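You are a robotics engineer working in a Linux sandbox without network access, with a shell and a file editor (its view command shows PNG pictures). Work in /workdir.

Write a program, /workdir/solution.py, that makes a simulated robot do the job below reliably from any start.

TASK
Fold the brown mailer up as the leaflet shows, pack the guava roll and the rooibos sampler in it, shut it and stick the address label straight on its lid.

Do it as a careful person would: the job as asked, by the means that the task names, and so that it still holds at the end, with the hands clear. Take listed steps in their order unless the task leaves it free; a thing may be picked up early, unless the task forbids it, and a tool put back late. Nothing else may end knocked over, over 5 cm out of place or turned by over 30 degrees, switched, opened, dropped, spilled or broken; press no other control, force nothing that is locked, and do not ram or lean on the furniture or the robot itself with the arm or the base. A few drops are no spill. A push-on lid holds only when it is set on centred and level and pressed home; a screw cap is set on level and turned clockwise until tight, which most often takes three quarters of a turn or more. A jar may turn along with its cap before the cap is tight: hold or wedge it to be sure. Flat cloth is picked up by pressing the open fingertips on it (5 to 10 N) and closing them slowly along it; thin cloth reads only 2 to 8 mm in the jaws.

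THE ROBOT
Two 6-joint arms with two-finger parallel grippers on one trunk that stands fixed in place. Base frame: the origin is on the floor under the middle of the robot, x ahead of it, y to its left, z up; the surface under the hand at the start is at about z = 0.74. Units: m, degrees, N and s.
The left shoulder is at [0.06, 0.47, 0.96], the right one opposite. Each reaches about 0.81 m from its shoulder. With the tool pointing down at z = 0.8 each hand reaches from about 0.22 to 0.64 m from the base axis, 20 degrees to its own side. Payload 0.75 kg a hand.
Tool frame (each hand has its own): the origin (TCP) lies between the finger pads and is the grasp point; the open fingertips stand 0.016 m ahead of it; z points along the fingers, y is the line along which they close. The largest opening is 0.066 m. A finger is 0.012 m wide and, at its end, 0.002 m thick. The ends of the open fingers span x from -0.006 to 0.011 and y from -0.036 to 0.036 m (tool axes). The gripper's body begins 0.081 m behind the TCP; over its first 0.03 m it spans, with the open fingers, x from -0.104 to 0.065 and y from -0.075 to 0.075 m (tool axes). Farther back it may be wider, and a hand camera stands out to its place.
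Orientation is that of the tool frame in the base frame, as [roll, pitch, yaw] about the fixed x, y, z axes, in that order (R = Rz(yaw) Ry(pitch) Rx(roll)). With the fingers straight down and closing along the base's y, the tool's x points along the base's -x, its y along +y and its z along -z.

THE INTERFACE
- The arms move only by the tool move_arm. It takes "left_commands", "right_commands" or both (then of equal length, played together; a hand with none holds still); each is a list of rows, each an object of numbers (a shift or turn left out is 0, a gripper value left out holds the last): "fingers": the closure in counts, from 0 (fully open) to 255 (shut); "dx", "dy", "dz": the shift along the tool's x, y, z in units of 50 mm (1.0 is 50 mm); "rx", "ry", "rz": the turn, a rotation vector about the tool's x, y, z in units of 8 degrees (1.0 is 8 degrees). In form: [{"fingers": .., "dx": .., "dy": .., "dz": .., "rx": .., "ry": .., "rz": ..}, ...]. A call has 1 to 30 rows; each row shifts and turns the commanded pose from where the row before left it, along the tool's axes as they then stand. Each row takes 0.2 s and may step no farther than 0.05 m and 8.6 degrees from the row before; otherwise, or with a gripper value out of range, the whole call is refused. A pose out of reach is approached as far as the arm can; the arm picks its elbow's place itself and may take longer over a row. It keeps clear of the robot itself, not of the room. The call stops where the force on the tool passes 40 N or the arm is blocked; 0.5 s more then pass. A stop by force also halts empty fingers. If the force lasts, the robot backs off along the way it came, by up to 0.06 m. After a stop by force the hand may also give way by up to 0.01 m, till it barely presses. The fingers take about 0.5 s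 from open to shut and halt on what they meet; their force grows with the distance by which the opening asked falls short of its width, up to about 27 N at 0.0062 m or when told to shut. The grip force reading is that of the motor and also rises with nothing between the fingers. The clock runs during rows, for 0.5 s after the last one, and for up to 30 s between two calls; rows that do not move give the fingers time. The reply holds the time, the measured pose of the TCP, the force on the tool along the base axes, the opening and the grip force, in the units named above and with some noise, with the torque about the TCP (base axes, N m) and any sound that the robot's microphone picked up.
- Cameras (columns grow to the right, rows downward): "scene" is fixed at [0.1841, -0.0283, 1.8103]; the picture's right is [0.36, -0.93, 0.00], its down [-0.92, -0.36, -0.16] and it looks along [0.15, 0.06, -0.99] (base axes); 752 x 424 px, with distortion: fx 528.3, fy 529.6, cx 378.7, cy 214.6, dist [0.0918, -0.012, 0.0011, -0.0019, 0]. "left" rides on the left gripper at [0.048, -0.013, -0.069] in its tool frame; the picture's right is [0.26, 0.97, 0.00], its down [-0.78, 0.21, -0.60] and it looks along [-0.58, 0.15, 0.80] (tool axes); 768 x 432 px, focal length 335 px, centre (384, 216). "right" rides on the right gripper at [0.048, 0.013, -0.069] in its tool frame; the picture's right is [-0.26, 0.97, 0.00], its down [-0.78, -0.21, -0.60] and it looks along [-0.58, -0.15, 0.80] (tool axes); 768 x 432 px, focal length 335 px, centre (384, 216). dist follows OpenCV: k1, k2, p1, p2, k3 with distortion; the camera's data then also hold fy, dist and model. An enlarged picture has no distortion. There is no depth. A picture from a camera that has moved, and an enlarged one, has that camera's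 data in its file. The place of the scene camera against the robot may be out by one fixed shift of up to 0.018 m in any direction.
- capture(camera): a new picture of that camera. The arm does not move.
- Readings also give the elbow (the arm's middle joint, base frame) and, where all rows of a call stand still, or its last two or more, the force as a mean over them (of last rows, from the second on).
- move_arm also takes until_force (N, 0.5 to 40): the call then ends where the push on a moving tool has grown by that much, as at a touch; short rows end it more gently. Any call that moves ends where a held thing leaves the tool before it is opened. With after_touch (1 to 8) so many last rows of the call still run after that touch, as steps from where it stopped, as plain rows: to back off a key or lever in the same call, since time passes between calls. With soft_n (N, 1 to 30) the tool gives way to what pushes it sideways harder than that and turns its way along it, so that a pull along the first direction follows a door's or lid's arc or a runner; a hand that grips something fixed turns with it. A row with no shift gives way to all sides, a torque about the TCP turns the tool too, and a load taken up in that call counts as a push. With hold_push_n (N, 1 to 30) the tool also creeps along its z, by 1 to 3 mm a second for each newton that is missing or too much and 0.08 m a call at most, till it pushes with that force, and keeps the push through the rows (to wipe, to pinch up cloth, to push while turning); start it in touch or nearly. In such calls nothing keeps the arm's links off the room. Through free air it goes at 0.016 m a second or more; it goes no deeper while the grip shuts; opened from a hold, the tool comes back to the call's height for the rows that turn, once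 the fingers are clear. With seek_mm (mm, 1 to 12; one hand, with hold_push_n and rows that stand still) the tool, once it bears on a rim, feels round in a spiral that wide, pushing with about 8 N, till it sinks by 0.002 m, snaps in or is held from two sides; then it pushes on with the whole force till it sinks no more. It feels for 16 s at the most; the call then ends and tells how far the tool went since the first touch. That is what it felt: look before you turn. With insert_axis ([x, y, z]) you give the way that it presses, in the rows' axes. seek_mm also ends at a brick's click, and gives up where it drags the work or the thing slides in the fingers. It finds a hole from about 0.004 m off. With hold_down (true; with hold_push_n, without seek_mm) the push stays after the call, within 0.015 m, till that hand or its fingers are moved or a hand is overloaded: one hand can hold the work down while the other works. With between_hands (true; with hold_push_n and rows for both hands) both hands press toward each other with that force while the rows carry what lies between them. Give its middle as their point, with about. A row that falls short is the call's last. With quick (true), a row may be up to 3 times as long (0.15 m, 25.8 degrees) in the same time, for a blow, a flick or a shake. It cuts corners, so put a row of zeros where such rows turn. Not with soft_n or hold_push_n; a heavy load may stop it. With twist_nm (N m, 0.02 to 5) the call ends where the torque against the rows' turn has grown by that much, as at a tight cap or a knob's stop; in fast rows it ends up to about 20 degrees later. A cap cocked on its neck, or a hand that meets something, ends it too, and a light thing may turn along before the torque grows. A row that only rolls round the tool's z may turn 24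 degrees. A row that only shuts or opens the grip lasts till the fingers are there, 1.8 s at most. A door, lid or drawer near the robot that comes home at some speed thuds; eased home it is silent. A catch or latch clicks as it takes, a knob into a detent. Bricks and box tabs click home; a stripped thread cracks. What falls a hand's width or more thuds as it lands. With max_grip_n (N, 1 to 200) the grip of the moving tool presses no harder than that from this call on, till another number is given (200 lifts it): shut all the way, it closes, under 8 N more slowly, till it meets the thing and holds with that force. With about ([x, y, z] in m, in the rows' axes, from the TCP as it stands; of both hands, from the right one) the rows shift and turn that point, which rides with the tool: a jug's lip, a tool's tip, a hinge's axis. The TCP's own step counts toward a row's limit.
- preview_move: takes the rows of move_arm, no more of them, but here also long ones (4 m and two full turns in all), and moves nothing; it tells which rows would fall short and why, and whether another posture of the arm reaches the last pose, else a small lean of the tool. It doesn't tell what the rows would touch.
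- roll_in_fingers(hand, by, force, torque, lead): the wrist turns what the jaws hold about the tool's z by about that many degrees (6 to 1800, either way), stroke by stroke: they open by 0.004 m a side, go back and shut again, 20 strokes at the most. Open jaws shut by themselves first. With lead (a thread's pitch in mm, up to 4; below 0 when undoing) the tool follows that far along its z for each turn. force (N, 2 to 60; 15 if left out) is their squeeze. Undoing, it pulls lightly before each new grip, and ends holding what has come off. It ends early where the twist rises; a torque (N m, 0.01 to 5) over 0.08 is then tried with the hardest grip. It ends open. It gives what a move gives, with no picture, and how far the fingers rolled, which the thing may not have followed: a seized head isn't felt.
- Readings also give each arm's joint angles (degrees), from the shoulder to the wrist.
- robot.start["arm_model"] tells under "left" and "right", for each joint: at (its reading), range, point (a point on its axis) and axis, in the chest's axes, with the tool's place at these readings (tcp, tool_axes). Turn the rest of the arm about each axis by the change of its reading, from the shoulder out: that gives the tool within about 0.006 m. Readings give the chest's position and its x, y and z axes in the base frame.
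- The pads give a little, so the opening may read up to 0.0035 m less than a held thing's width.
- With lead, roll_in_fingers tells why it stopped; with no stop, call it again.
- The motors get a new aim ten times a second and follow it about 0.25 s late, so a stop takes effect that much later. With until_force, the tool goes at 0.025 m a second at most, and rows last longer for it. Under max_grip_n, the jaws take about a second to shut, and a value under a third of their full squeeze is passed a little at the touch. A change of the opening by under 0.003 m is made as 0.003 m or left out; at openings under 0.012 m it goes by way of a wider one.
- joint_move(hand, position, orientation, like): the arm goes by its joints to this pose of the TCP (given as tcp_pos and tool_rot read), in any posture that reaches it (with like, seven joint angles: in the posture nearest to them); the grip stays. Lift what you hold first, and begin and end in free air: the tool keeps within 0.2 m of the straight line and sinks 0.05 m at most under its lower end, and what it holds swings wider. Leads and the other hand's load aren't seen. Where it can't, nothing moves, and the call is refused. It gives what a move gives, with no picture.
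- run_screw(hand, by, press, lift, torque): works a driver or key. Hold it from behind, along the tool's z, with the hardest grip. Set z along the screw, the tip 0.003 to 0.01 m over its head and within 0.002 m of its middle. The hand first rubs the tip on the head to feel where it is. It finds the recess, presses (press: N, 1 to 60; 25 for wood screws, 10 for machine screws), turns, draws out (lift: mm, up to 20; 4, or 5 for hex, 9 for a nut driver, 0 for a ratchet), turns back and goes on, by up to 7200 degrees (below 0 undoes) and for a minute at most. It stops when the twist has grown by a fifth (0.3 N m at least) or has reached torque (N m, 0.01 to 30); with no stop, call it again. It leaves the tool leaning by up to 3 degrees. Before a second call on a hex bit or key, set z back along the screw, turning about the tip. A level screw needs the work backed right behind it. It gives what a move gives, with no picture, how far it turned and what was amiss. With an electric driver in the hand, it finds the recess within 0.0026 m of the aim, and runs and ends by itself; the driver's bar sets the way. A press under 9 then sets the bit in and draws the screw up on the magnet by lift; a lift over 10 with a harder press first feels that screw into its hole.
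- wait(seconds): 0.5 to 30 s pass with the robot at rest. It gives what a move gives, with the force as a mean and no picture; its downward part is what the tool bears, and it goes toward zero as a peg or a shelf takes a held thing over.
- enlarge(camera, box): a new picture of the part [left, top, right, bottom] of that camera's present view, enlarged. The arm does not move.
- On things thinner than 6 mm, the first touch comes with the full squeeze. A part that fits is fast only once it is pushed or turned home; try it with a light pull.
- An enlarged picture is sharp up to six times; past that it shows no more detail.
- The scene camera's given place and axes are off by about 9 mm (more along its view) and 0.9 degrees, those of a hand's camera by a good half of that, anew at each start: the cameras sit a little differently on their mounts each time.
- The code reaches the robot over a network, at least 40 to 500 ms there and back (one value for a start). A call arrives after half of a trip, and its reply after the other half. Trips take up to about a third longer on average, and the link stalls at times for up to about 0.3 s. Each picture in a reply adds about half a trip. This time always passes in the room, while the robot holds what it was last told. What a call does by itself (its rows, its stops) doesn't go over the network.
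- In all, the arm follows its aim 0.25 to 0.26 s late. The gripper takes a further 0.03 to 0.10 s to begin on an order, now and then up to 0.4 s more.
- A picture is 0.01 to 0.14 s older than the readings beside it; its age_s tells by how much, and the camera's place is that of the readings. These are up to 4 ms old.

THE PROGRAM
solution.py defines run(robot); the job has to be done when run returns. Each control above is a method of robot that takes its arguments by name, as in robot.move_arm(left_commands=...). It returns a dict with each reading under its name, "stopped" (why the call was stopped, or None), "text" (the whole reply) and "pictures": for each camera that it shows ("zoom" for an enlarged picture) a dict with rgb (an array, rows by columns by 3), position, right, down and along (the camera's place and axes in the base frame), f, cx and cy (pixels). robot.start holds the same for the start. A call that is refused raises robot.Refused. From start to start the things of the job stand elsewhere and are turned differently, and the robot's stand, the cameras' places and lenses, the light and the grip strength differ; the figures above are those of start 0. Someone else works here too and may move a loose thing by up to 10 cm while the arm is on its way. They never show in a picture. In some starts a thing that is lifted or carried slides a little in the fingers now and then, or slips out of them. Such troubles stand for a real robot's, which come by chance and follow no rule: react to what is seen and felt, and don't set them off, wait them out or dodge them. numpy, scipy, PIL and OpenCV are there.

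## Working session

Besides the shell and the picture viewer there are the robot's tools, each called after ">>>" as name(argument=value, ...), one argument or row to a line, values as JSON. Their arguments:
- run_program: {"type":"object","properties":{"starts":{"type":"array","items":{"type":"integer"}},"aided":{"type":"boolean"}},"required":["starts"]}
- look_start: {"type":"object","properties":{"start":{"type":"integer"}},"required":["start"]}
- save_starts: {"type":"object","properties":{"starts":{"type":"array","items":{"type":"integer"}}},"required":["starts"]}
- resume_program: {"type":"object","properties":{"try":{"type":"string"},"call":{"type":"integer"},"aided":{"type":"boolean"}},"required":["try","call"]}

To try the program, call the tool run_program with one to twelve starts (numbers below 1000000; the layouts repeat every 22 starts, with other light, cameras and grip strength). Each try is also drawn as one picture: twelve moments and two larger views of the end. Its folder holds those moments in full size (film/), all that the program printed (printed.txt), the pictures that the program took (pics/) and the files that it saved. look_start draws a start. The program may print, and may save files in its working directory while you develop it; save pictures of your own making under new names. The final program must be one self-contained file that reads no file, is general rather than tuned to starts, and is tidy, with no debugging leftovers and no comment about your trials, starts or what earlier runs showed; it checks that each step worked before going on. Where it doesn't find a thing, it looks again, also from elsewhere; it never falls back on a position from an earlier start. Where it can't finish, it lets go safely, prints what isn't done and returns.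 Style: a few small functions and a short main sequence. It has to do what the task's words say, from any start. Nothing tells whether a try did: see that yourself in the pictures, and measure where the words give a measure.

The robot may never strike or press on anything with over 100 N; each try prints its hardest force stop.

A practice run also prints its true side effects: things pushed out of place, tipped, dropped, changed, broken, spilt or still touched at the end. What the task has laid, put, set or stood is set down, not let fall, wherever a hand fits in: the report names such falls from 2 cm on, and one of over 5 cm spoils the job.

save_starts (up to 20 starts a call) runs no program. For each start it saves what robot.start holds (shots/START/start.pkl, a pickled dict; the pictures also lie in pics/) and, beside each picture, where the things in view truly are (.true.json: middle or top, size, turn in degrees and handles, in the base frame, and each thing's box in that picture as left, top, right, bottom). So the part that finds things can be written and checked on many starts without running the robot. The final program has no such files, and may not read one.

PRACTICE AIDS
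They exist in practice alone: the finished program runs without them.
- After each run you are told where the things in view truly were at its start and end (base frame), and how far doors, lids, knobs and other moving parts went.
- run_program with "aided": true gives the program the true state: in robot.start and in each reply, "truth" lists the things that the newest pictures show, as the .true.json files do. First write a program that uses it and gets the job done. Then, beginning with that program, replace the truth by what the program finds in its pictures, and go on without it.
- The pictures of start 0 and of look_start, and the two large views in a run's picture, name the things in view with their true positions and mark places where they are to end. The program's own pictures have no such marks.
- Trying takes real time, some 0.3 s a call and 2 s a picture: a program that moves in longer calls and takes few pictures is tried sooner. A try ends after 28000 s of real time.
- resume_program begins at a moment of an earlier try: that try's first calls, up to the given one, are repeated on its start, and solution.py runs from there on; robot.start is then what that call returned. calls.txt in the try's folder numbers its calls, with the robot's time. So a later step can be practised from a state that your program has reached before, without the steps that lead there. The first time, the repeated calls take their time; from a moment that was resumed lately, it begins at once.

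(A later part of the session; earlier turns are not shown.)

```bash
cd /workdir && ls && wc -l src/*.py && cat src/a_geometry.py src/b_arms.py
```

```text
__pycache__
an1.py
an2.py
build.py
cal21.pkl
calib1.py
calib2.py
calib3.py
check.py
ck
d.sh
dev.py
dev2.py
devh.py
dry.py
dry2.py
ed.py
lab.py
model.py
mont.py
old
ops.py
opt.py
pics
plot.py
runs
shots
sol.py
solution.py
src
start0
v
  140 src/a_geometry.py
  202 src/b_arms.py
   59 src/c_mailer.py
  173 src/d_seeing.py
   57 src/e_calibration.py
  206 src/f_bench.py
  270 src/g_folding.py
  139 src/h_packing.py
   52 src/i_label.py
   54 src/z_main.py
 1352 total
"""Fold the mailer, pack it, shut it and label it.

Lengths are millimetres, angles degrees, poses 4x4 matrices. The world frame is the robot's
base frame raised to the table top. The mailer's frame has its origin under the middle of its
floor, with u to its right, v toward its lid and w up.
"""
from contextlib import suppress
from copy import copy
from itertools import product

import cv2
import numpy as np
from scipy.ndimage import map_coordinates
from scipy.optimize import least_squares
from scipy.spatial.transform import Rotation

TABLE = np.array([0.0, 0.0, 740.0])
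X, Y, Z = np.eye(3)
LEFT, RIGHT = -1, 1
FRONT, BACK = -1, 1
SIDES = LEFT, RIGHT
TIP = np.array([4.2, 0.0, 15.5])  # the end of the shut fingers, in the tool's frame


class Trouble(Exception):
    """A step did not go as planned."""


# ---------------------------------------------------------------- geometry

def vec(*parts):
    return np.array(parts, float)


def unit(v):
    return np.asarray(v, float) / np.linalg.norm(v)


def sin(degrees):
    return np.sin(np.radians(degrees))


def cos(degrees):
    return np.cos(np.radians(degrees))


def wrap(degrees, period=360):
    return (degrees + period / 2) % period - period / 2


def spin(rotation_vector):
    return cv2.Rodrigues(np.radians(np.asarray(rotation_vector, float)))[0]


def spin_of(R):
    return Rotation.from_matrix(R).as_rotvec(degrees=True)


def pose(p=(0, 0, 0), R=np.eye(3)):
    T = np.eye(4)
    T[:3, :3], T[:3, 3] = R, p
    return T


def flat_pose(x, y, yaw):
    return pose((x, y, 0), spin(Z * yaw))


def nudge(x):
    """The pose given by a shift and a rotation vector."""
    return pose(x[:3], spin(x[3:6]))


def nudge_of(T):
    return np.r_[T[:3, 3], spin_of(T[:3, :3])]


def yaw_of(T):
    return np.degrees(np.arctan2(T[1, 0], T[0, 0]))


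def inverse(T):
    return pose(-T[:3, :3].T @ T[:3, 3], T[:3, :3].T)


def carry(T, points):
    return np.asarray(points, float) @ T[:3, :3].T + T[:3, 3]


def turned_about(pivot, rotation_vector):
    return pose(pivot, spin(rotation_vector)) @ pose(-pivot)


def moved(T, waypoint):
    """A waypoint is a pose of the TCP, or such a pose and the gap between the fingers."""
    return (T @ waypoint[0], waypoint[1]) if isinstance(waypoint, tuple) else T @ waypoint


def apart(A, B):
    """How far two poses differ, a degree counting as two millimetres."""
    return np.linalg.norm(nudge_of(inverse(A) @ B) * np.repeat([1, 2], 3))


def between(A, B, share):
    turn = spin_of(A[:3, :3].T @ B[:3, :3])
    return pose(A[:3, 3] + share * (B[:3, 3] - A[:3, 3]), A[:3, :3] @ spin(share * turn))


def steps_between(A, B, stride, swing):
    far = np.linalg.norm(B[:3, 3] - A[:3, 3]) / stride
    round_ = np.linalg.norm(spin_of(A[:3, :3].T @ B[:3, :3])) / swing
    return int(max(1, np.ceil(far), np.ceil(round_)))


def tool_axes(pointing, camera_side):
    z = unit(pointing)
    y = unit(np.cross(z, camera_side))
    return np.stack([np.cross(y, z), y, z], 1)


def heading(azimuth):
    return vec(cos(azimuth), sin(azimuth), 0)


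def level_jaws(azimuth, tilt):
    """Fingers leaning from straight down toward the azimuth, side by side, camera below."""
    return tool_axes(heading(azimuth) * sin(tilt) - Z * cos(tilt), -heading(azimuth) * cos(tilt) - Z * sin(tilt))


def stacked_jaws(azimuth, tilt, camera_side):
    """Fingers leaning toward the azimuth, one ahead of the other."""
    pointing = heading(azimuth) * sin(tilt) - Z * cos(tilt)
    across = heading(azimuth + 90)
    return tool_axes(pointing, across * np.sign(across @ camera_side))


def tip_at(point, R, gap=0, finger=Z):
    """TCP pose with a fingertip at the point: of jaws open by gap, the one on the side `finger`."""
    tip = TIP + Y * gap / 2 * np.sign(R[:, 1] @ finger)
    return pose(np.asarray(point, float) - R @ tip, R)
# ---------------------------------------------------------------- arms

OPEN = 66.0
BODY_FRONT = 190  # x of the edge of the plate that the arms stand on
JOINT_RANGE = np.array([[-173, -102, 20, -173, -103, -173], [173, 68, 176, 173, 124, 173]])
STIFFNESS = vec(160, 250, 350, 68, 50, 10) * 1000 * np.pi / 180  # N mm a degree


class Arm:
    """Kinematics of one arm, and how its true pose differs from its readings."""

    def __init__(self, side):
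        self.side = side
        self.name = "left" if side == LEFT else "right"
        self.shoulder = vec(60, -470 * side, 220)
        self.joint_errors = np.zeros((3, 6))
        self.base = np.eye(4)
        self.mount = self.told_mount = self.tip_rays = None
        self.command = self.goal = None
        self.sense = np.zeros(6)
        self.trim = np.zeros(6)
        self.gap = OPEN

    def chain(self, q):
        """A point on each joint, the joints' axes, and the TCP's pose."""
        R = spin(Z * self.side * q[0])
        axes = [Z * self.side, R[:, 1], R[:, 1]]
        R = R @ spin(Y * q[1])
        elbow = self.shoulder + R @ vec(59.55, 0, 300)
        R = R @ spin(Y * (q[2] - 90)) @ spin(X * self.side * q[3])
        wrist = elbow + R[:, 0] * 300
        axes += [R[:, 0] * self.side, R[:, 1]]
        R = R @ spin(Y * q[4]) @ spin(X * self.side * q[5])
        axes.append(R[:, 0] * self.side)
        tcp = pose(wrist + R[:, 0] * 199.7, R @ spin(Y * 90))
        return np.array([self.shoulder] * 2 + [elbow] * 2 + [wrist] * 2), np.array(axes), tcp

    def solve(self, T):
        """Joint angles, elbow up, for a pose of the TCP."""
        upper, crank = np.hypot(300, 59.55), np.arctan2(59.55, 300)
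        w = T[:3, 3] - T[:3, 2] * 199.7 - self.shoulder
        span = min(np.linalg.norm(w), upper + 299.9)
        azimuth, rise = np.arctan2(w[1], w[0]), np.arcsin(w[2] / span)
        first = rise + np.arccos((upper ** 2 + span ** 2 - 300 ** 2) / (2 * upper * span))
        second = rise - np.arccos((300 ** 2 + span ** 2 - upper ** 2) / (600 * span))
        out = heading(np.degrees(azimuth))
        forearm, across = out * np.cos(second) + Z * np.sin(second), np.cross(Z, out)
        z, y = T[:3, 2], T[:3, 1]
        bend_axis = unit(np.cross(forearm, z))
        q = np.degrees([azimuth, np.pi / 2 - first - crank, first - second + crank,
                        np.arctan2(z @ across, -z @ np.cross(forearm, across)), np.arccos(z @ forearm),
                        np.arctan2(np.cross(bend_axis, y) @ z, bend_axis @ y)])
        return q * [self.side, 1, 1, self.side, 1, self.side]

    def reading_errors(self, q):
        return np.sum(self.joint_errors * [np.ones(6), sin(2 * q), cos(2 * q)], 0)

    def readings_at(self, T):
        q = self.solve(inverse(self.base) @ T)
        return q - self.reading_errors(q - self.joint_errors[0])

    def joints_for(self, T):
        """The readings at which the TCP truly has this pose; at arm's length the hand leans back to get there."""
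        tip = carry(T, TIP)
        axis = unit(np.cross(self.shoulder + 200 * Z - tip, T[:3, 2]))
        for lean in np.arange(0, 25, 0.2):
            q = self.readings_at(turned_about(tip, axis * lean) @ T)
            if q[1] < 67 and q[2] > 29:
                break
        if np.any(q < JOINT_RANGE[0]) or np.any(q > JOINT_RANGE[1]):
            raise Trouble(f"a pose is out of the {self.name} arm's reach")
        return q

    def true_pose(self, q):
        return self.base @ self.chain(q + self.reading_errors(q))[2]

    def weight_torques(self, q):
        points, axes, tcp = self.chain(q)
        shoulder, elbow, wrist = points[::2]
        masses = [(0.79, (shoulder + elbow) / 2), (0.32, elbow + 0.35 * (wrist - elbow)),
                  (0.41, elbow + 0.83 * (wrist - elbow)), (0.115, wrist + 47 * tcp[:3, 2]),
                  (0.6, wrist + 110 * tcp[:3, 2] - 25 * tcp[:3, 0])]
        return [sum(np.cross(c - points[j], -Z * 0.00981 * m) @ axes[j] for m, c in masses[j - 1:]) for j in (1, 3)]

    def command_for(self, q, before, push):
        """The pose to command so that, despite friction and sag, the joints get to q and exert the push."""
        self.sense = np.clip(self.sense + (q - before) / 0.15, -1, 1)
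        lead = np.zeros(6)
        if push is not None:
            points, axes, tcp = self.chain(q)
            lead = np.cross(axes, tcp[:3, 3] + 15 * tcp[:3, 2] - points) @ push / STIFFNESS
            self.sense = vec(0, np.sign(lead[1]), 0, 0, 0, 0)
        shoulder, roll = self.weight_torques(q)
        lead += vec(0, 0.72 - 0.18 * shoulder, -0.23 * (self.side == RIGHT), 1.5 * roll, 0, 0)
        lead += vec(0.18, 0.47 + 0.095 * shoulder, 0.47, 0.2, 0.28, 0.2) * self.sense
        return self.chain(q + lead + self.trim)[2]


def row_between(A, B):
    step = inverse(A) @ B
    values = np.r_[step[:3, 3] / 50, spin_of(step[:3, :3]) / 8]
    return dict(zip(("dx", "dy", "dz", "rx", "ry", "rz"), map(float, values)))


def counts(gap):
    return int(round(np.clip(255 * (1 - gap / OPEN), 0, 255)))


class Rig:
    """Both arms, moved along true poses of their TCPs."""

    def __init__(self, robot):
        self.robot = robot
        self.reply = robot.start
        self.arms = {side: Arm(side) for side in (LEFT, RIGHT)}
        for side in self.arms:
            self.rebase(side)

    def read(self, side, what):
        return np.array(self.reply[f"{self.arms[side].name}_{what}"])

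    def read_pose(self, side):
        R = Rotation.from_euler("xyz", self.read(side, "tool_rot"), degrees=True).as_matrix()
        return pose(self.read(side, "tcp_pos") * 1000 - TABLE, R)

    def joints(self, side):
        return self.read(side, "joint angles")[[0, 1, 3, 4, 5, 6]]

    def where(self, side):
        arm, q = self.arms[side], self.joints(side)
        return pose(self.read_pose(side)[:3, 3] - arm.chain(q)[2][:3, 3]) @ arm.true_pose(q)

    def opening(self, side):
        return 1000 * float(self.read(side, "opening"))

    def rebase(self, side):
        self.arms[side].command, self.arms[side].goal = self.read_pose(side), self.where(side)

    def track(self, ways, stride, swing):
        """Cuts each hand's waypoints (pose, or pose and gap) into equally many short steps."""
        tracks = {side: [(self.arms[side].goal, self.arms[side].gap)] for side in ways}
        for i in range(max(map(len, ways.values()))):
            legs = {}
            for side, way in ways.items():
                end = way[min(i, len(way) - 1)]
                legs[side] = tracks[side][-1] + (end if isinstance(end, tuple) else (end, tracks[side][-1][1]))
            n = max(steps_between(A, B, stride, swing) for A, _, B, _ in legs.values())
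            for side, (A, a, B, b) in legs.items():
                tracks[side] += [(between(A, B, k / n), a + (b - a) * k / n) for k in range(1, n + 1)]
        return tracks

    def move(self, ways, stride=30, swing=7, push=None, rest=0, **options):
        """Moves the hands named in ways through their waypoints; push is a force for each to exert."""
        tracks = self.track(ways, stride, swing)
        joints = {side: [self.arms[side].joints_for(T) for T, _ in tracks[side]] for side in ways}
        if any(np.abs(np.diff(q, axis=0)).max() > 60 for q in joints.values()):
            raise Trouble("a wrist would have to swing round on the way")
        rows = {side: [] for side in ways}
        for i in range(1, len(next(iter(tracks.values())))):
            aims = {side: self.arms[side].command_for(joints[side][i], joints[side][i - 1], push) for side in ways}
            n = max(steps_between(self.arms[side].command, aims[side], 49, 8.5) for side in ways)
            for side in ways:
                arm = self.arms[side]
                poses = [between(arm.command, aims[side], k / n) for k in range(n + 1)]
                rows[side] += [row_between(A, B) for A, B in zip(poses, poses[1:])]
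                if tracks[side][i][1] != arm.gap:
                    rows[side][-n]["fingers"] = counts(tracks[side][i][1])
                arm.command, (arm.goal, arm.gap) = aims[side], tracks[side][i]
        self.play({side: rows[side] + [{}] * rest for side in ways}, **options)

    def swing(self, ends):
        """Takes hands to these poses through free air, with each joint turning evenly."""
        ways = {}
        for side, end in ends.items():
            arm = self.arms[side]
            T, gap = end if isinstance(end, tuple) else (end, arm.gap)
            ways[side] = arm.joints_for(arm.goal), arm.joints_for(T), gap
        n = int(max(np.max(np.abs(b - a) / [4, 4, 4, 6, 6, 7]) for a, b, _ in ways.values())) + 1
        self.move({side: [(self.arms[side].true_pose(q), gap) for q in np.linspace(a, b, n + 1)[1:]]
                   for side, (a, b, gap) in ways.items()}, stride=60, swing=12)

    def settle(self, side):
        """Learns, in free air, by how much the joints have come to rest off their goal."""
        arm = self.arms[side]
        miss = arm.readings_at(arm.goal) - arm.readings_at(self.where(side))
        arm.trim = np.clip(arm.trim + 0.7 * miss, -1.5, 1.5)

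    def play(self, rows, **options):
        for k in range(0, len(next(iter(rows.values()))), 30):
            batch = {self.arms[side].name + "_commands": rows[side][k:k + 30] for side in rows}
            self.reply = self.robot.move_arm(**batch, **options)
            if self.reply["stopped"]:
                for side in rows:
                    self.rebase(side)
                raise Trouble(self.reply["stopped"])

    def jaws(self, side, gap, **options):
        self.arms[side].gap = gap
        self.play({side: [{"fingers": counts(gap)}]}, **options)

    def wait(self, seconds):
        self.reply = self.robot.wait(seconds=seconds)
```

```bash
cd /workdir && cat src/c_mailer.py src/d_seeing.py src/e_calibration.py
```

```text
# ---------------------------------------------------------------- the mailer

def mirrored(half):
    return half + [(-u, v) for u, v in half[::-1]]


def mailer_panels():
    """name: (parent, a point on its crease, the way it points when flat, outline when flat)."""
    panels = {
        "floor": (None, (0, 0), (1, 0), mirrored([(93.3, -56.6), (93.3, 56.6)])),
        ("wall", FRONT): ("floor", (0, -56.6), (0, -1),
                          mirrored([(3, -105.9), (8, -108.6), (11, -115.9), (90, -115.9), (90, -56.6)])),
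        ("wall", BACK): ("floor", (0, 56.6), (0, 1), mirrored([(90, 56.6), (90, 115.6)])),
        "lid": (("wall", BACK), (0, 115.6), (0, 1), mirrored([(82.3, 115.6), (82.3, 225.1)])),
        "flap": ("lid", (0, 225.1), (0, 1),
                 mirrored([(77.5, 225.1), (77.5, 256.5), (75.8, 264.8), (71.1, 271.9), (64, 276.6), (55.5, 278.3)])),
    }
    ear = [(90, 60.3), (139, 60.3), (143, 64), (143, 98), (118.5, 112), (90, 113.5)]
    wing = [(82.3, 116.8), (94, 120), (103, 126), (113, 135.5), (122.5, 148.5), (132.3, 165), (132.3, 201.5),
            (82.3, 219)]
    inner = [(159.2, -54), (216.8, -51.3), (216.8, -40), (219.6, -38.5), (219.6, -21), (216.8, -19.5)]
    for s in (LEFT, RIGHT):
        def add(name, parent, outline, end=1):
            points = [(s * u, end * v) for u, v in outline][::s * end]
            panels[name] = (parent, (s * outline[0][0], 0), (s, 0), points)
        for end in (FRONT, BACK):
            add(("ear", s, end), ("wall", end), ear, end)
        add(("wing", s), "lid", wing)
        add(("outer", s), "floor", [(93.3, -58.2), (152.4, -58.2), (152.4, 58.2), (93.3, 58.2)])
        add(("top", s), ("outer", s), [(152.4, -54.2), (159.2, -54.2), (159.2, 54.2), (152.4, 54.2)])
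        add(("inner", s), ("top", s), inner + [(u, -v) for u, v in inner[::-1]])
    return panels


PANELS = mailer_panels()
CARD = 2.2


def panel_poses(angles):
    """For each panel, the pose that takes it from the flat blank to where these crease angles put it."""
    poses = {None: np.eye(4)}
    for name, (parent, crease, way, _) in PANELS.items():
        poses[name] = poses[parent] @ turned_about(vec(*crease, CARD / 2), vec(way[1], -way[0], 0) * angles.get(name, 0))
    return poses


def mailer_solids(angles):
    poses = panel_poses(angles)
    return [(poses[name], np.array(outline), CARD) for name, (_, _, _, outline) in PANELS.items()]


def block(length, width, foot, top):
    outline = vec(length, width) / 2 * [(1, -1), (1, 1), (-1, 1), (-1, -1)]
    return [(pose(Z * foot), outline, top - foot)]


def placed(T, solids):
    """A solid is a prism: its pose, its anticlockwise outline and its thickness."""
    return [(T @ S, outline, thickness) for S, outline, thickness in solids]
# ---------------------------------------------------------------- seeing
# A "looks" function scores colours: about 1 on the thing, -1 on what lies round it, 0 on what may hide it.

def ramp(value, low, high):
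    return np.clip((value - low) / (high - low), 0, 1)


def card_looks(r, g, b):
    brown = ((r - b) / (r + g + b + 30) - 0.06) / 0.09
    pack = np.maximum(ramp(r - g - 1.8 * (g - b), 5, 20), ramp(g - r, -4, 4))
    return np.minimum(brown, 1.5) * np.where(brown > 0, ramp(r, 35, 55) * (1 - pack), ramp(g, 70, 100))


def green_looks(r, g, b):
    green = np.clip(((g - np.maximum(r, b)) / (g + 20) - 0.1) / 0.1, -1, 1.5)
    return green * np.where(green > 0, ramp(g, 20, 40), ramp(g, 70, 100))


def red_looks(r, g, b):
    red = np.clip(((r - g - np.abs(g - b)) / (r + 20) - 0.15) / 0.2, -1, 1.5)
    return red * np.where(red > 0, ramp(r, 30, 50), ramp(g, 70, 100))


def white_looks(r, g, b):
    return (np.minimum(r, b) - 115) / 70


def dark_looks(r, g, b):
    return (95 - (r + g) / 2) / 55


class View:
    """A picture without distortion, and where its camera stood."""

    def __init__(self, picture):
        self.rgb = cv2.GaussianBlur(np.asarray(picture["rgb"], np.float32), (0, 0), 0.7)
        axes = np.stack([picture[name] for name in ("right", "down", "along")], 1)
        self.pose = pose(np.array(picture["position"]) * 1000 - TABLE, Rotation.from_matrix(axes).as_matrix())
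        self.focal, self.centre = picture["f"], vec(picture["cx"], picture["cy"]) - 0.5
        self.scored = {}

    def project(self, points):
        q = carry(inverse(self.pose), points)
        return self.centre + self.focal * q[..., :2] / np.maximum(q[..., 2:], 1)

    def scale(self, points):
        """Pixels to the millimetre at these points."""
        return self.focal / np.maximum(carry(inverse(self.pose), points)[..., 2], 30)

    def scores(self, looks):
        if looks not in self.scored:
            self.scored[looks] = looks(*cv2.split(self.rgb))
        return self.scored[looks]

    def sample(self, looks, pixels, order=1):
        return map_coordinates(self.scores(looks), [pixels[..., 1], pixels[..., 0]], order=order)

    def faces(self, solids):
        return [self.project(carry(T, np.c_[outline, np.full(len(outline), w)]))
                for T, outline, thickness in solids for w in (0, thickness)]

    def cover(self, solids, looks):
        """The area that these solids cover and that looks like them, less that which does not, in mm2."""
        mask = np.zeros(self.rgb.shape[:2], np.uint8)
        for face in self.faces(solids):
            cv2.fillPoly(mask, [np.round(face).astype(np.int32)], 1)
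        return np.sum(np.clip(self.scores(looks), -1, 1) * mask) / self.scale(solids[0][0][:3, 3]) ** 2


def inside(points, polygon):
    a, b = polygon, np.roll(polygon, -1, 0)
    x, y = points[:, :1], points[:, 1:]
    crossing = a[:, 0] + (b[:, 0] - a[:, 0]) * (y - a[:, 1]) / (b[:, 1] - a[:, 1] + 1e-9)
    return np.sum(((a[:, 1] > y) != (b[:, 1] > y)) & (x < crossing), 1) % 2 == 1


class Contour:
    """Points along the silhouette of some solids in a view, with their outward normals in the picture."""

    def __init__(self, view, solids, spacing):
        rows = []
        for index, (T, outline, thickness) in enumerate(solids):
            eye = carry(inverse(T), view.pose[:3, 3])
            for a, b in zip(outline, np.roll(outline, -1, 0)):
                count, along = int(np.linalg.norm(b - a) / spacing + 0.3), unit(b - a)
                out = vec(along[1], -along[0])
                w = thickness * ((eye[2] > 0) != ((eye[:2] - a) @ out > 0))
                rows += [(index, *(a + (b - a) * (k + 0.5) / count), w, *along, 0, *out, 0) for k in range(count)]
        rows = np.array(rows)
        self.index, self.local = rows[:, 0].astype(int), rows[:, 1:4]
        pixels = view.project(self.points(solids))
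        along, out = (view.project(self.points(solids, rows[:, k:k + 3])) - pixels for k in (4, 7))
        normals = along[:, ::-1] * [1, -1] / (np.linalg.norm(along, axis=1, keepdims=True) + 1e-9)
        normals *= np.sign(np.sum(normals * out, 1, keepdims=True))
        margin = normals * np.maximum(2, view.scale(self.points(solids)))[:, None]
        faces = view.faces(solids)
        within, near, beyond = (np.any([inside(pixels + k * margin, f) for f in faces], 0) for k in (-1.5, 1, 3))
        keep = within & ~near & ~beyond
        self.index, self.local, self.normals = self.index[keep], self.local[keep], normals[keep]
        self.view, self.targets, self.found = view, None, None

    def points(self, solids, offset=0):
        poses = np.array([T for T, _, _ in solids])[self.index]
        return np.einsum("nij,nj->ni", poses[:, :3, :3], self.local + offset) + poses[:, :3, 3]

    def snap(self, solids, looks, reach):
        """Finds the picture's edge within reach of each point."""
        points = self.points(solids)
        pixels, reach = self.view.project(points), np.clip(reach * self.view.scale(points), 2.5, 45)[:, None]
        steps = np.arange(-48, 48.1, 0.5)
        profile = self.view.sample(looks, pixels[:, None] + steps[:, None] * self.normals[:, None])
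        steps, fall = steps[6:-6], profile[:, 4:-8] - profile[:, 8:-4]
        fitting = (profile[:, :-12] > 0.25) & (profile[:, 12:] < -0.25) & (np.abs(steps) <= reach)
        merit = fall * fitting * (1 - 0.4 * np.abs(steps) / reach)
        peak = np.maximum(fall, 1e-3) ** 2 * (np.abs(steps - steps[merit.argmax(1), None]) <= 2)
        self.targets = pixels + self.normals * (peak @ steps / peak.sum(1) + 0.4)[:, None]
        self.found = merit.max(1, initial=0) > 0.3
        self.slack = reach[:, 0] / 4

    def misses(self, solids):
        return np.sum((self.view.project(self.points(solids)) - self.targets) * self.normals, 1)


def fit(views, looks, model, doubt, spacing=5, reaches=(14, 10, 6, 4, 2.5, 2)):
    """Fits model(x), some solids, to their silhouettes; doubt tells how far each x may lie from zero.

    Returns x, its covariance and the largest share of a silhouette that was seen where the model puts it.
    """
    x, probes = np.zeros(len(doubt)), 0.01 * np.eye(len(doubt))
    prior = np.diag(1 / np.square(vec(*doubt)))
    for reach in reaches:
        contours = [Contour(view, model(x), spacing) for view in views]
        for contour in contours:
            contour.snap(model(x), looks, reach)
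        for _ in range(3):
            solids, nudged = model(x), [model(x + probe) for probe in probes]
            knowledge, pull, seen = prior.copy(), prior @ x, 0
            for contour in contours:
                misses = contour.misses(solids)
                slopes = np.array([contour.misses(other) - misses for other in nudged]) / 0.01
                weights = contour.found / (1 + (misses / contour.slack) ** 2) / contour.slack ** 2 / 4
                knowledge += (slopes * weights) @ slopes.T
                pull += slopes @ (weights * misses)
                seen = max(seen, np.sum(contour.found & (np.abs(misses) < 3 * contour.slack)) / max(len(misses), 1))
            x -= np.linalg.solve(knowledge, pull)
    return x, np.linalg.inv(knowledge), seen


def refine(views, looks, solids, at):
    """The exact pose of solids that stand about at `at`, and the share of their silhouette that is seen there."""
    x, _, seen = fit(views, looks, lambda x: placed(at @ flat_pose(*x), solids), (20, 20, 8))
    return at @ flat_pose(*x), seen


def search(views, parts, around, span, turns, step):
    """The pose on the table, within span of `around` and turned by one of turns, that suits the views best.

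    Each part of the thing is given as its looks and its solids.
    """
    shifts = np.stack(np.meshgrid(*(np.arange(-s, s + 1, step) for s in span), 0), -1).reshape(-1, 1, 3)
    best = -np.inf, around
    for turn in turns:
        turned = around @ flat_pose(0, 0, turn)
        merit = np.zeros(len(shifts))
        for view, (looks, solids) in product(views, parts):
            contour = Contour(view, placed(turned, solids), 2 * step)
            points = contour.points(placed(turned, solids))
            pixels, out = view.project(points + shifts), contour.normals * step * view.scale(points)[:, None]
            within, beyond = (np.clip(view.sample(looks, pixels + k * out, 0), -0.6, 0.6) for k in (-1, 1))
            merit += np.sum(within - beyond + 2 * np.maximum(np.minimum(within, -beyond), 0), 1)
        if merit.max() > best[0]:
            best = merit.max(), pose(shifts[merit.argmax(), 0]) @ turned
    return best[1]
# ---------------------------------------------------------------- calibration

BLANK = mailer_solids({})
FINGERS = [(pose((0, s * 32.5, 15.4), spin(X * (90 + s * lean))), vec((-5.6, -25), (14.7, -25), (9.5, 0), (-1, 0)), 0)
           for s in (-1, 1) for lean in (0, 20)]
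ARM_DOUBT = np.r_[1, 0.8, 0.8, 3, 1.2, 2.2, [0.3] * 12, 3, 3, 2.5, 0.35, 0.35, 0.1, 4, 4, 5, 0.45, 0.45, 0.45]


def sight_camera(views, looks, solids, at, doubt, **options):
    """The pose of the camera of these views against solids seen near `at`, its covariance and the share seen."""
    camera = views[0].pose
    x, covariance, seen = fit(views, looks, lambda x: placed(camera @ inverse(camera @ nudge(x)) @ at, solids),
                              np.repeat(doubt, 3), **options)
    return inverse(at) @ camera @ nudge(x), covariance, seen


def fingertip_rays(mount):
    tips = carry(inverse(mount), [TIP - Y * OPEN / 2, TIP + Y * OPEN / 2])
    return np.ravel(tips[:, :2] / tips[:, 2:])


def sight_fingers(views, mount):
    """The directions in which a hand's camera sees its own open fingertips."""
    view = copy(views[0])
    view.rgb, view.pose, view.scored = np.percentile([v.rgb for v in views], 65, axis=0), mount, {}
    at = search([view], [(dark_looks, FINGERS)], np.eye(4), (16, 16), [0], 1.5)
    return fingertip_rays(sight_camera([view], dark_looks, FINGERS, at, (15, 3), spacing=1, reaches=(4, 3, 2, 1, 0.5))[0])


def sight_blank(view, near, **options):
    """A camera's pose against the flat blank, and the matrix that whitens that pose's error."""
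    camera, covariance, _ = sight_camera([view], card_looks, BLANK, near, (12, 4), **options)
    return camera, np.linalg.inv(np.linalg.cholesky(covariance + np.diag(np.repeat([0.25, 0.06], 3) ** 2)))


def adjust(arms, sightings, blanks):
    """Sets the arms' errors so as to explain all sightings; returns the blank's poses and each sighting's misfit.

    A sighting is an arm's side, its joint readings, which of the blank's poses it saw, and what sight_blank gave.
    """
    doubt = np.r_[ARM_DOUBT, ARM_DOUBT, [30, 30, 3] * len(blanks)]

    def explain(x):
        for arm, own in zip(arms.values(), x[:60].reshape(2, 5, 6)):
            arm.joint_errors, arm.base, arm.mount = own[:3], nudge(own[3]), arm.told_mount @ nudge(own[4])
            arm.base = pose(arm.shoulder) @ arm.base @ pose(-arm.shoulder)
        places = [T @ flat_pose(*step) for T, step in zip(blanks, x[60:].reshape(-1, 3))]
        return places, [weight @ nudge_of(inverse(places[k] @ camera) @ arms[s].true_pose(q) @ arms[s].mount)
                        for s, q, k, camera, weight in sightings]

    def residuals(x):
        views = [r / (1 + r @ r / 20) ** 0.25 for r in explain(x)[1]]
        tips = [(fingertip_rays(arm.mount) - arm.tip_rays) / 0.002 for arm in arms.values() if arm.tip_rays is not None]
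        return np.hstack(views + tips + [x / doubt])

    places, misfits = explain(least_squares(residuals, 0 * doubt, x_scale=doubt, ftol=1e-4, method="lm").x)
    return places, np.linalg.norm(misfits, axis=1)
```

```bash
cd /workdir && cat src/f_bench.py
```

```text
# ---------------------------------------------------------------- the bench

def inward(side, azimuth, tilt):
    """Level jaws leaning in from one side of the mailer; a positive azimuth points toward its back."""
    return level_jaws(90 + side * (90 - azimuth), tilt)


def stance(side, u, v, w, azimuth, tilt, roll):
    return tip_at((side * u, v, w), inward(side, azimuth, tilt) @ spin(Z * side * roll))


AHEAD = flat_pose(330, 0, -90)
PARKED = (500, -60, 270, 70, 0, 0)
STANDBY = (255, -20, 160, 10, 10, 0)
LOOKOUTS = [(400, -90, 270, 55, 0, 0), (480, 20, 250, 0, 0, 0), (300, -60, 230, 100, 0, 0), (200, -20, 230, 30, 0, 0)]
FIRST_SURVEY = [(150, 40, 190, 0, 0, 0), (30, -40, 120, 0, 15, -90), (30, 60, 110, 2, 35, 90),
                (110, 80, 175, 0, 72, 180), (170, -10, 100, 20, 10, 0)]
SECOND_SURVEY = [(170, 120, 110, -15, 20, 0), (90, 130, 130, 0, 0, 68), (110, 120, 170, 0, 68, 170),
                 (50, 10, 140, 60, 35, 180), (60, 30, 90, 10, 10, -80), (200, 40, 70, 5, 25, 0)]


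def clearance(points, at, room):
    """How far the points stay out of some rectangles (u, u, v, v) round a mailer at that pose."""
    u, v, _ = carry(inverse(at), points).T
    return min(np.max([u0 - u, u - u1, v0 - v, v - v1], 0).min() for u0, u1, v0, v1 in room)


class Thing:
    """A loose thing: the hand on whose side it lies, its parts (looks, solids) and the turns it may have."""

    def __init__(self, name, side, parts, turns):
        self.name, self.side, self.parts, self.turns = name, side, parts, turns

    def rim(self, at):
        """Points round its footprint."""
        T, outline, _ = self.parts[-1][1][0]
        points = np.linspace(outline, np.roll(outline, 1, 0), 8).reshape(-1, 2)
        return carry(at @ T, np.c_[points, np.zeros(len(points))])


class Bench(Rig):
    """The arms and what is known of the things before them. Poses are in the mailer's frame unless one is given."""

    def __init__(self, robot):
        super().__init__(robot)
        self.scene = View(robot.start["pictures"]["scene"])
        for side, arm in self.arms.items():
            arm.mount = arm.told_mount = inverse(self.read_pose(side)) @ View(robot.start["pictures"][arm.name]).pose
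        self.box = AHEAD
        self.angles = {}
        self.places = {}
        self.sightings, self.blanks = [], []

    def go(self, ways, frame=None, **options):
        ways = {side: way if isinstance(way, list) else [way] for side, way in ways.items()}
        self.move({side: [self.in_world(end, frame) for end in way] for side, way in ways.items()}, **options)

    def fly(self, ends, frame=None):
        self.swing({side: self.in_world(end, frame) for side, end in ends.items()})

    def in_world(self, end, frame):
        return moved(self.box if frame is None else frame, end)

    def press(self, side, point, R, force, gap=0):
        """Sets the fingertips gently on a point and leaves them pressing there."""
        at = tip_at(point, R)
        self.go({side: [(pose(12 * Z - 35 * R[:, 2]) @ at, gap), pose(8 * Z) @ at]})
        self.go({side: pose(Z) @ at}, stride=3)
        self.go({side: at}, push=-Z * force)

    def lift(self, side, height):
        self.move({side: [pose(Z * height) @ self.arms[side].goal]})

    def expect_grip(self, side, least, most, what):
        if not least < self.opening(side) < most:
            raise Trouble(f"the fingers do not have {what}")

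    def stand_by(self, *sides):
        self.fly({side: (stance(side, *STANDBY), OPEN) for side in sides}, flat_pose(*self.box[:2, 3], -90))

    def let_go(self, side):
        """Eases off, frees whatever the hand holds and draws it back along its fingers."""
        arm = self.arms[side]
        self.move({side: [arm.goal]})
        if arm.gap < self.opening(side) - 1:
            self.jaws(side, min(OPEN, self.opening(side) + 25), max_grip_n=200)
        if carry(arm.goal, TIP)[2] < 150:
            self.move({side: [arm.goal @ pose(-75 * Z)]}, stride=15)
        self.stand_by(side)

    def hand_view(self, side):
        arm = self.arms[side]
        self.reply = self.robot.capture(camera=arm.name)
        view = View(self.reply["pictures"][arm.name])
        view.pose = self.where(side) @ arm.mount
        return view

    def scene_view(self, at, length, width):
        """The scene camera's picture of so much of the table round `at`."""
        corners = self.scene.project(carry(at, vec(length, width, 200) / 2 * list(product((-1, 1), (-1, 1), (0, 1)))))
        size = vec(*self.scene.rgb.shape[1::-1])
        low = np.clip(corners.min(0), 0, size - 60)
        box = [int(edge) for edge in (*low, *np.clip(corners.max(0), low + 60, size))]
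        view = View(self.robot.enlarge(camera="scene", box=box)["pictures"]["zoom"])
        view.pose = self.scene.pose
        return view

    def spot_blank(self):
        view = self.scene_view(AHEAD @ pose(95 * Y), 720, 560)
        at = search([view], [(card_looks, BLANK)], AHEAD, (150, 250), range(-70, 71, 4), 10)
        at, seen = refine([view], card_looks, BLANK, at)
        if seen < 0.15:
            raise Trouble("the mailer is not to be seen")
        return view, at

    def survey(self, stances):
        """Calibrates arms and cameras on the flat blank, by looking at it from several sides."""
        self.fly({side: (stance(side, *PARKED), OPEN) for side in SIDES}, AHEAD)
        _, self.box = self.spot_blank()
        shots = []
        for side in SIDES:
            for numbers in stances:
                self.fly({side: stance(side, *numbers)}, pose(Y * self.box[1, 3] / 3) @ AHEAD)
                shots.append((side, self.hand_view(side), self.arms[side].solve(self.read_pose(side))))
            self.fly({side: stance(side, *PARKED)}, AHEAD)
        view, at = self.spot_blank()
        if apart(at, self.box) > 5:
            raise Trouble("the mailer has been moved")
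        self.calibrate(shots)
        self.scene.pose = self.box @ sight_camera([view], card_looks, BLANK, at, (15, 0.8))[0]

    def calibrate(self, shots):
        self.blanks.append(self.box)
        for rough in (True, False):
            fresh = []
            for side, view, q in shots:
                view.pose, near = self.arms[side].true_pose(q) @ self.arms[side].mount, self.blanks[-1]
                if rough and not self.sightings:
                    near = search([view], [(card_looks, BLANK)], near, (70, 70), range(-9, 10, 3), 7)
                sighting = sight_blank(view, near, reaches=(14, 10, 6, 4, 2) if rough else (5, 3, 2, 1.5))
                fresh.append((side, q, len(self.blanks) - 1, *sighting))
            self.blanks, misfits = adjust(self.arms, self.sightings + fresh, self.blanks)
            for side, arm in self.arms.items():
                arm.tip_rays = sight_fingers([view for s, view, _ in shots if s == side], arm.mount)
                arm.goal = self.where(side)
        if np.percentile(misfits, 85) > 5:
            raise Trouble("the cameras do not agree on the mailer")
        self.sightings += fresh
        self.box = self.blanks[-1]

    def look(self, *unknown, doubt=8):
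        """Updates the mailer's pose and the angles of its creases; nothing is assumed of the unknown ones."""
        views = [self.hand_view(side) for side in SIDES] + [self.scene_view(self.box @ pose(50 * Y), 560, 460)]

        def cover(name, angle):
            solids = placed(self.box, mailer_solids({**self.angles, name: angle}))
            return sum(view.cover(solids, card_looks) for view in views)

        def model(x):
            angles = {name: angle + change for (name, angle), change in zip(self.angles.items(), x[3:])}
            return self.box @ flat_pose(*x[:3]), angles

        self.box = search(views, [(card_looks, mailer_solids(self.angles))], self.box, (24, 24), (-6, -3, 0, 3, 6), 6)
        for name in unknown:
            self.angles[name] = max(range(0, 121, 8), key=lambda angle: cover(name, angle))
        x, _, seen = fit(views, card_looks, lambda x: placed(model(x)[0], mailer_solids(model(x)[1])),
                         [10, 10, 4] + [doubt] * len(self.angles))
        self.box, self.angles = model(x)
        return seen

    def spot(self, thing, around, span, *more_views):
        """Tells whether the thing is seen within span of that pose, and notes its place if so."""
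        views = [self.hand_view(thing.side), *more_views]
        at, seen = refine(views, *thing.parts[0], search(views, thing.parts, around, span, thing.turns, 6))
        if seen > 0.45:
            self.places[thing] = at
        return seen > 0.45

    def find(self, thing):
        """Looks for a thing all over its hand's side of the table, from one place after another."""
        half = AHEAD @ pose((thing.side * 260, 80, 0))
        for numbers in LOOKOUTS:
            self.fly({thing.side: (stance(thing.side, *numbers), OPEN)}, AHEAD)
            if self.spot(thing, half, (230, 350), self.scene_view(half, 760, 540)):
                return self.places[thing]
        raise Trouble(f"the {thing.name} is not to be seen")

    def clear_place(self, x, least, most, room):
        """A place for the mailer, at x and a y between the limits, where nothing lies in the room that it needs."""
        rims = np.vstack([thing.rim(at) for thing, at in self.places.items()])

        def merit(y):
            return min(clearance(rims, flat_pose(x, y, -90), room), 20) - abs(y - (least + most) / 2) / 20

        return flat_pose(x, max(range(least, most + 1, 5), key=merit), -90)

    def shove(self, side, point, way, lean):
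        """Pushes with shut fingers at a point (in the world) by the vector `way`, the hand leaning ahead of them."""
        ahead, across = unit(way), np.cross(Z, way)
        R = tool_axes(-Z * cos(lean) - ahead * sin(lean), across * (across @ (self.arms[side].shoulder - point)))
        behind, after = (tip_at(point - ahead * gap, R) for gap in (10 + lean / 3, 5 + lean / 5))
        self.swing({side: (pose(110 * Z) @ behind, 0)})
        self.move({side: [pose(20 * Z) @ behind]}, stride=15, rest=1)
        self.settle(side)
        self.move({side: [behind, pose(way) @ after]}, stride=4, rest=1)
        self.move({side: [pose(way - 10 * ahead) @ after, pose(way - 10 * ahead + 110 * Z) @ after]})
```

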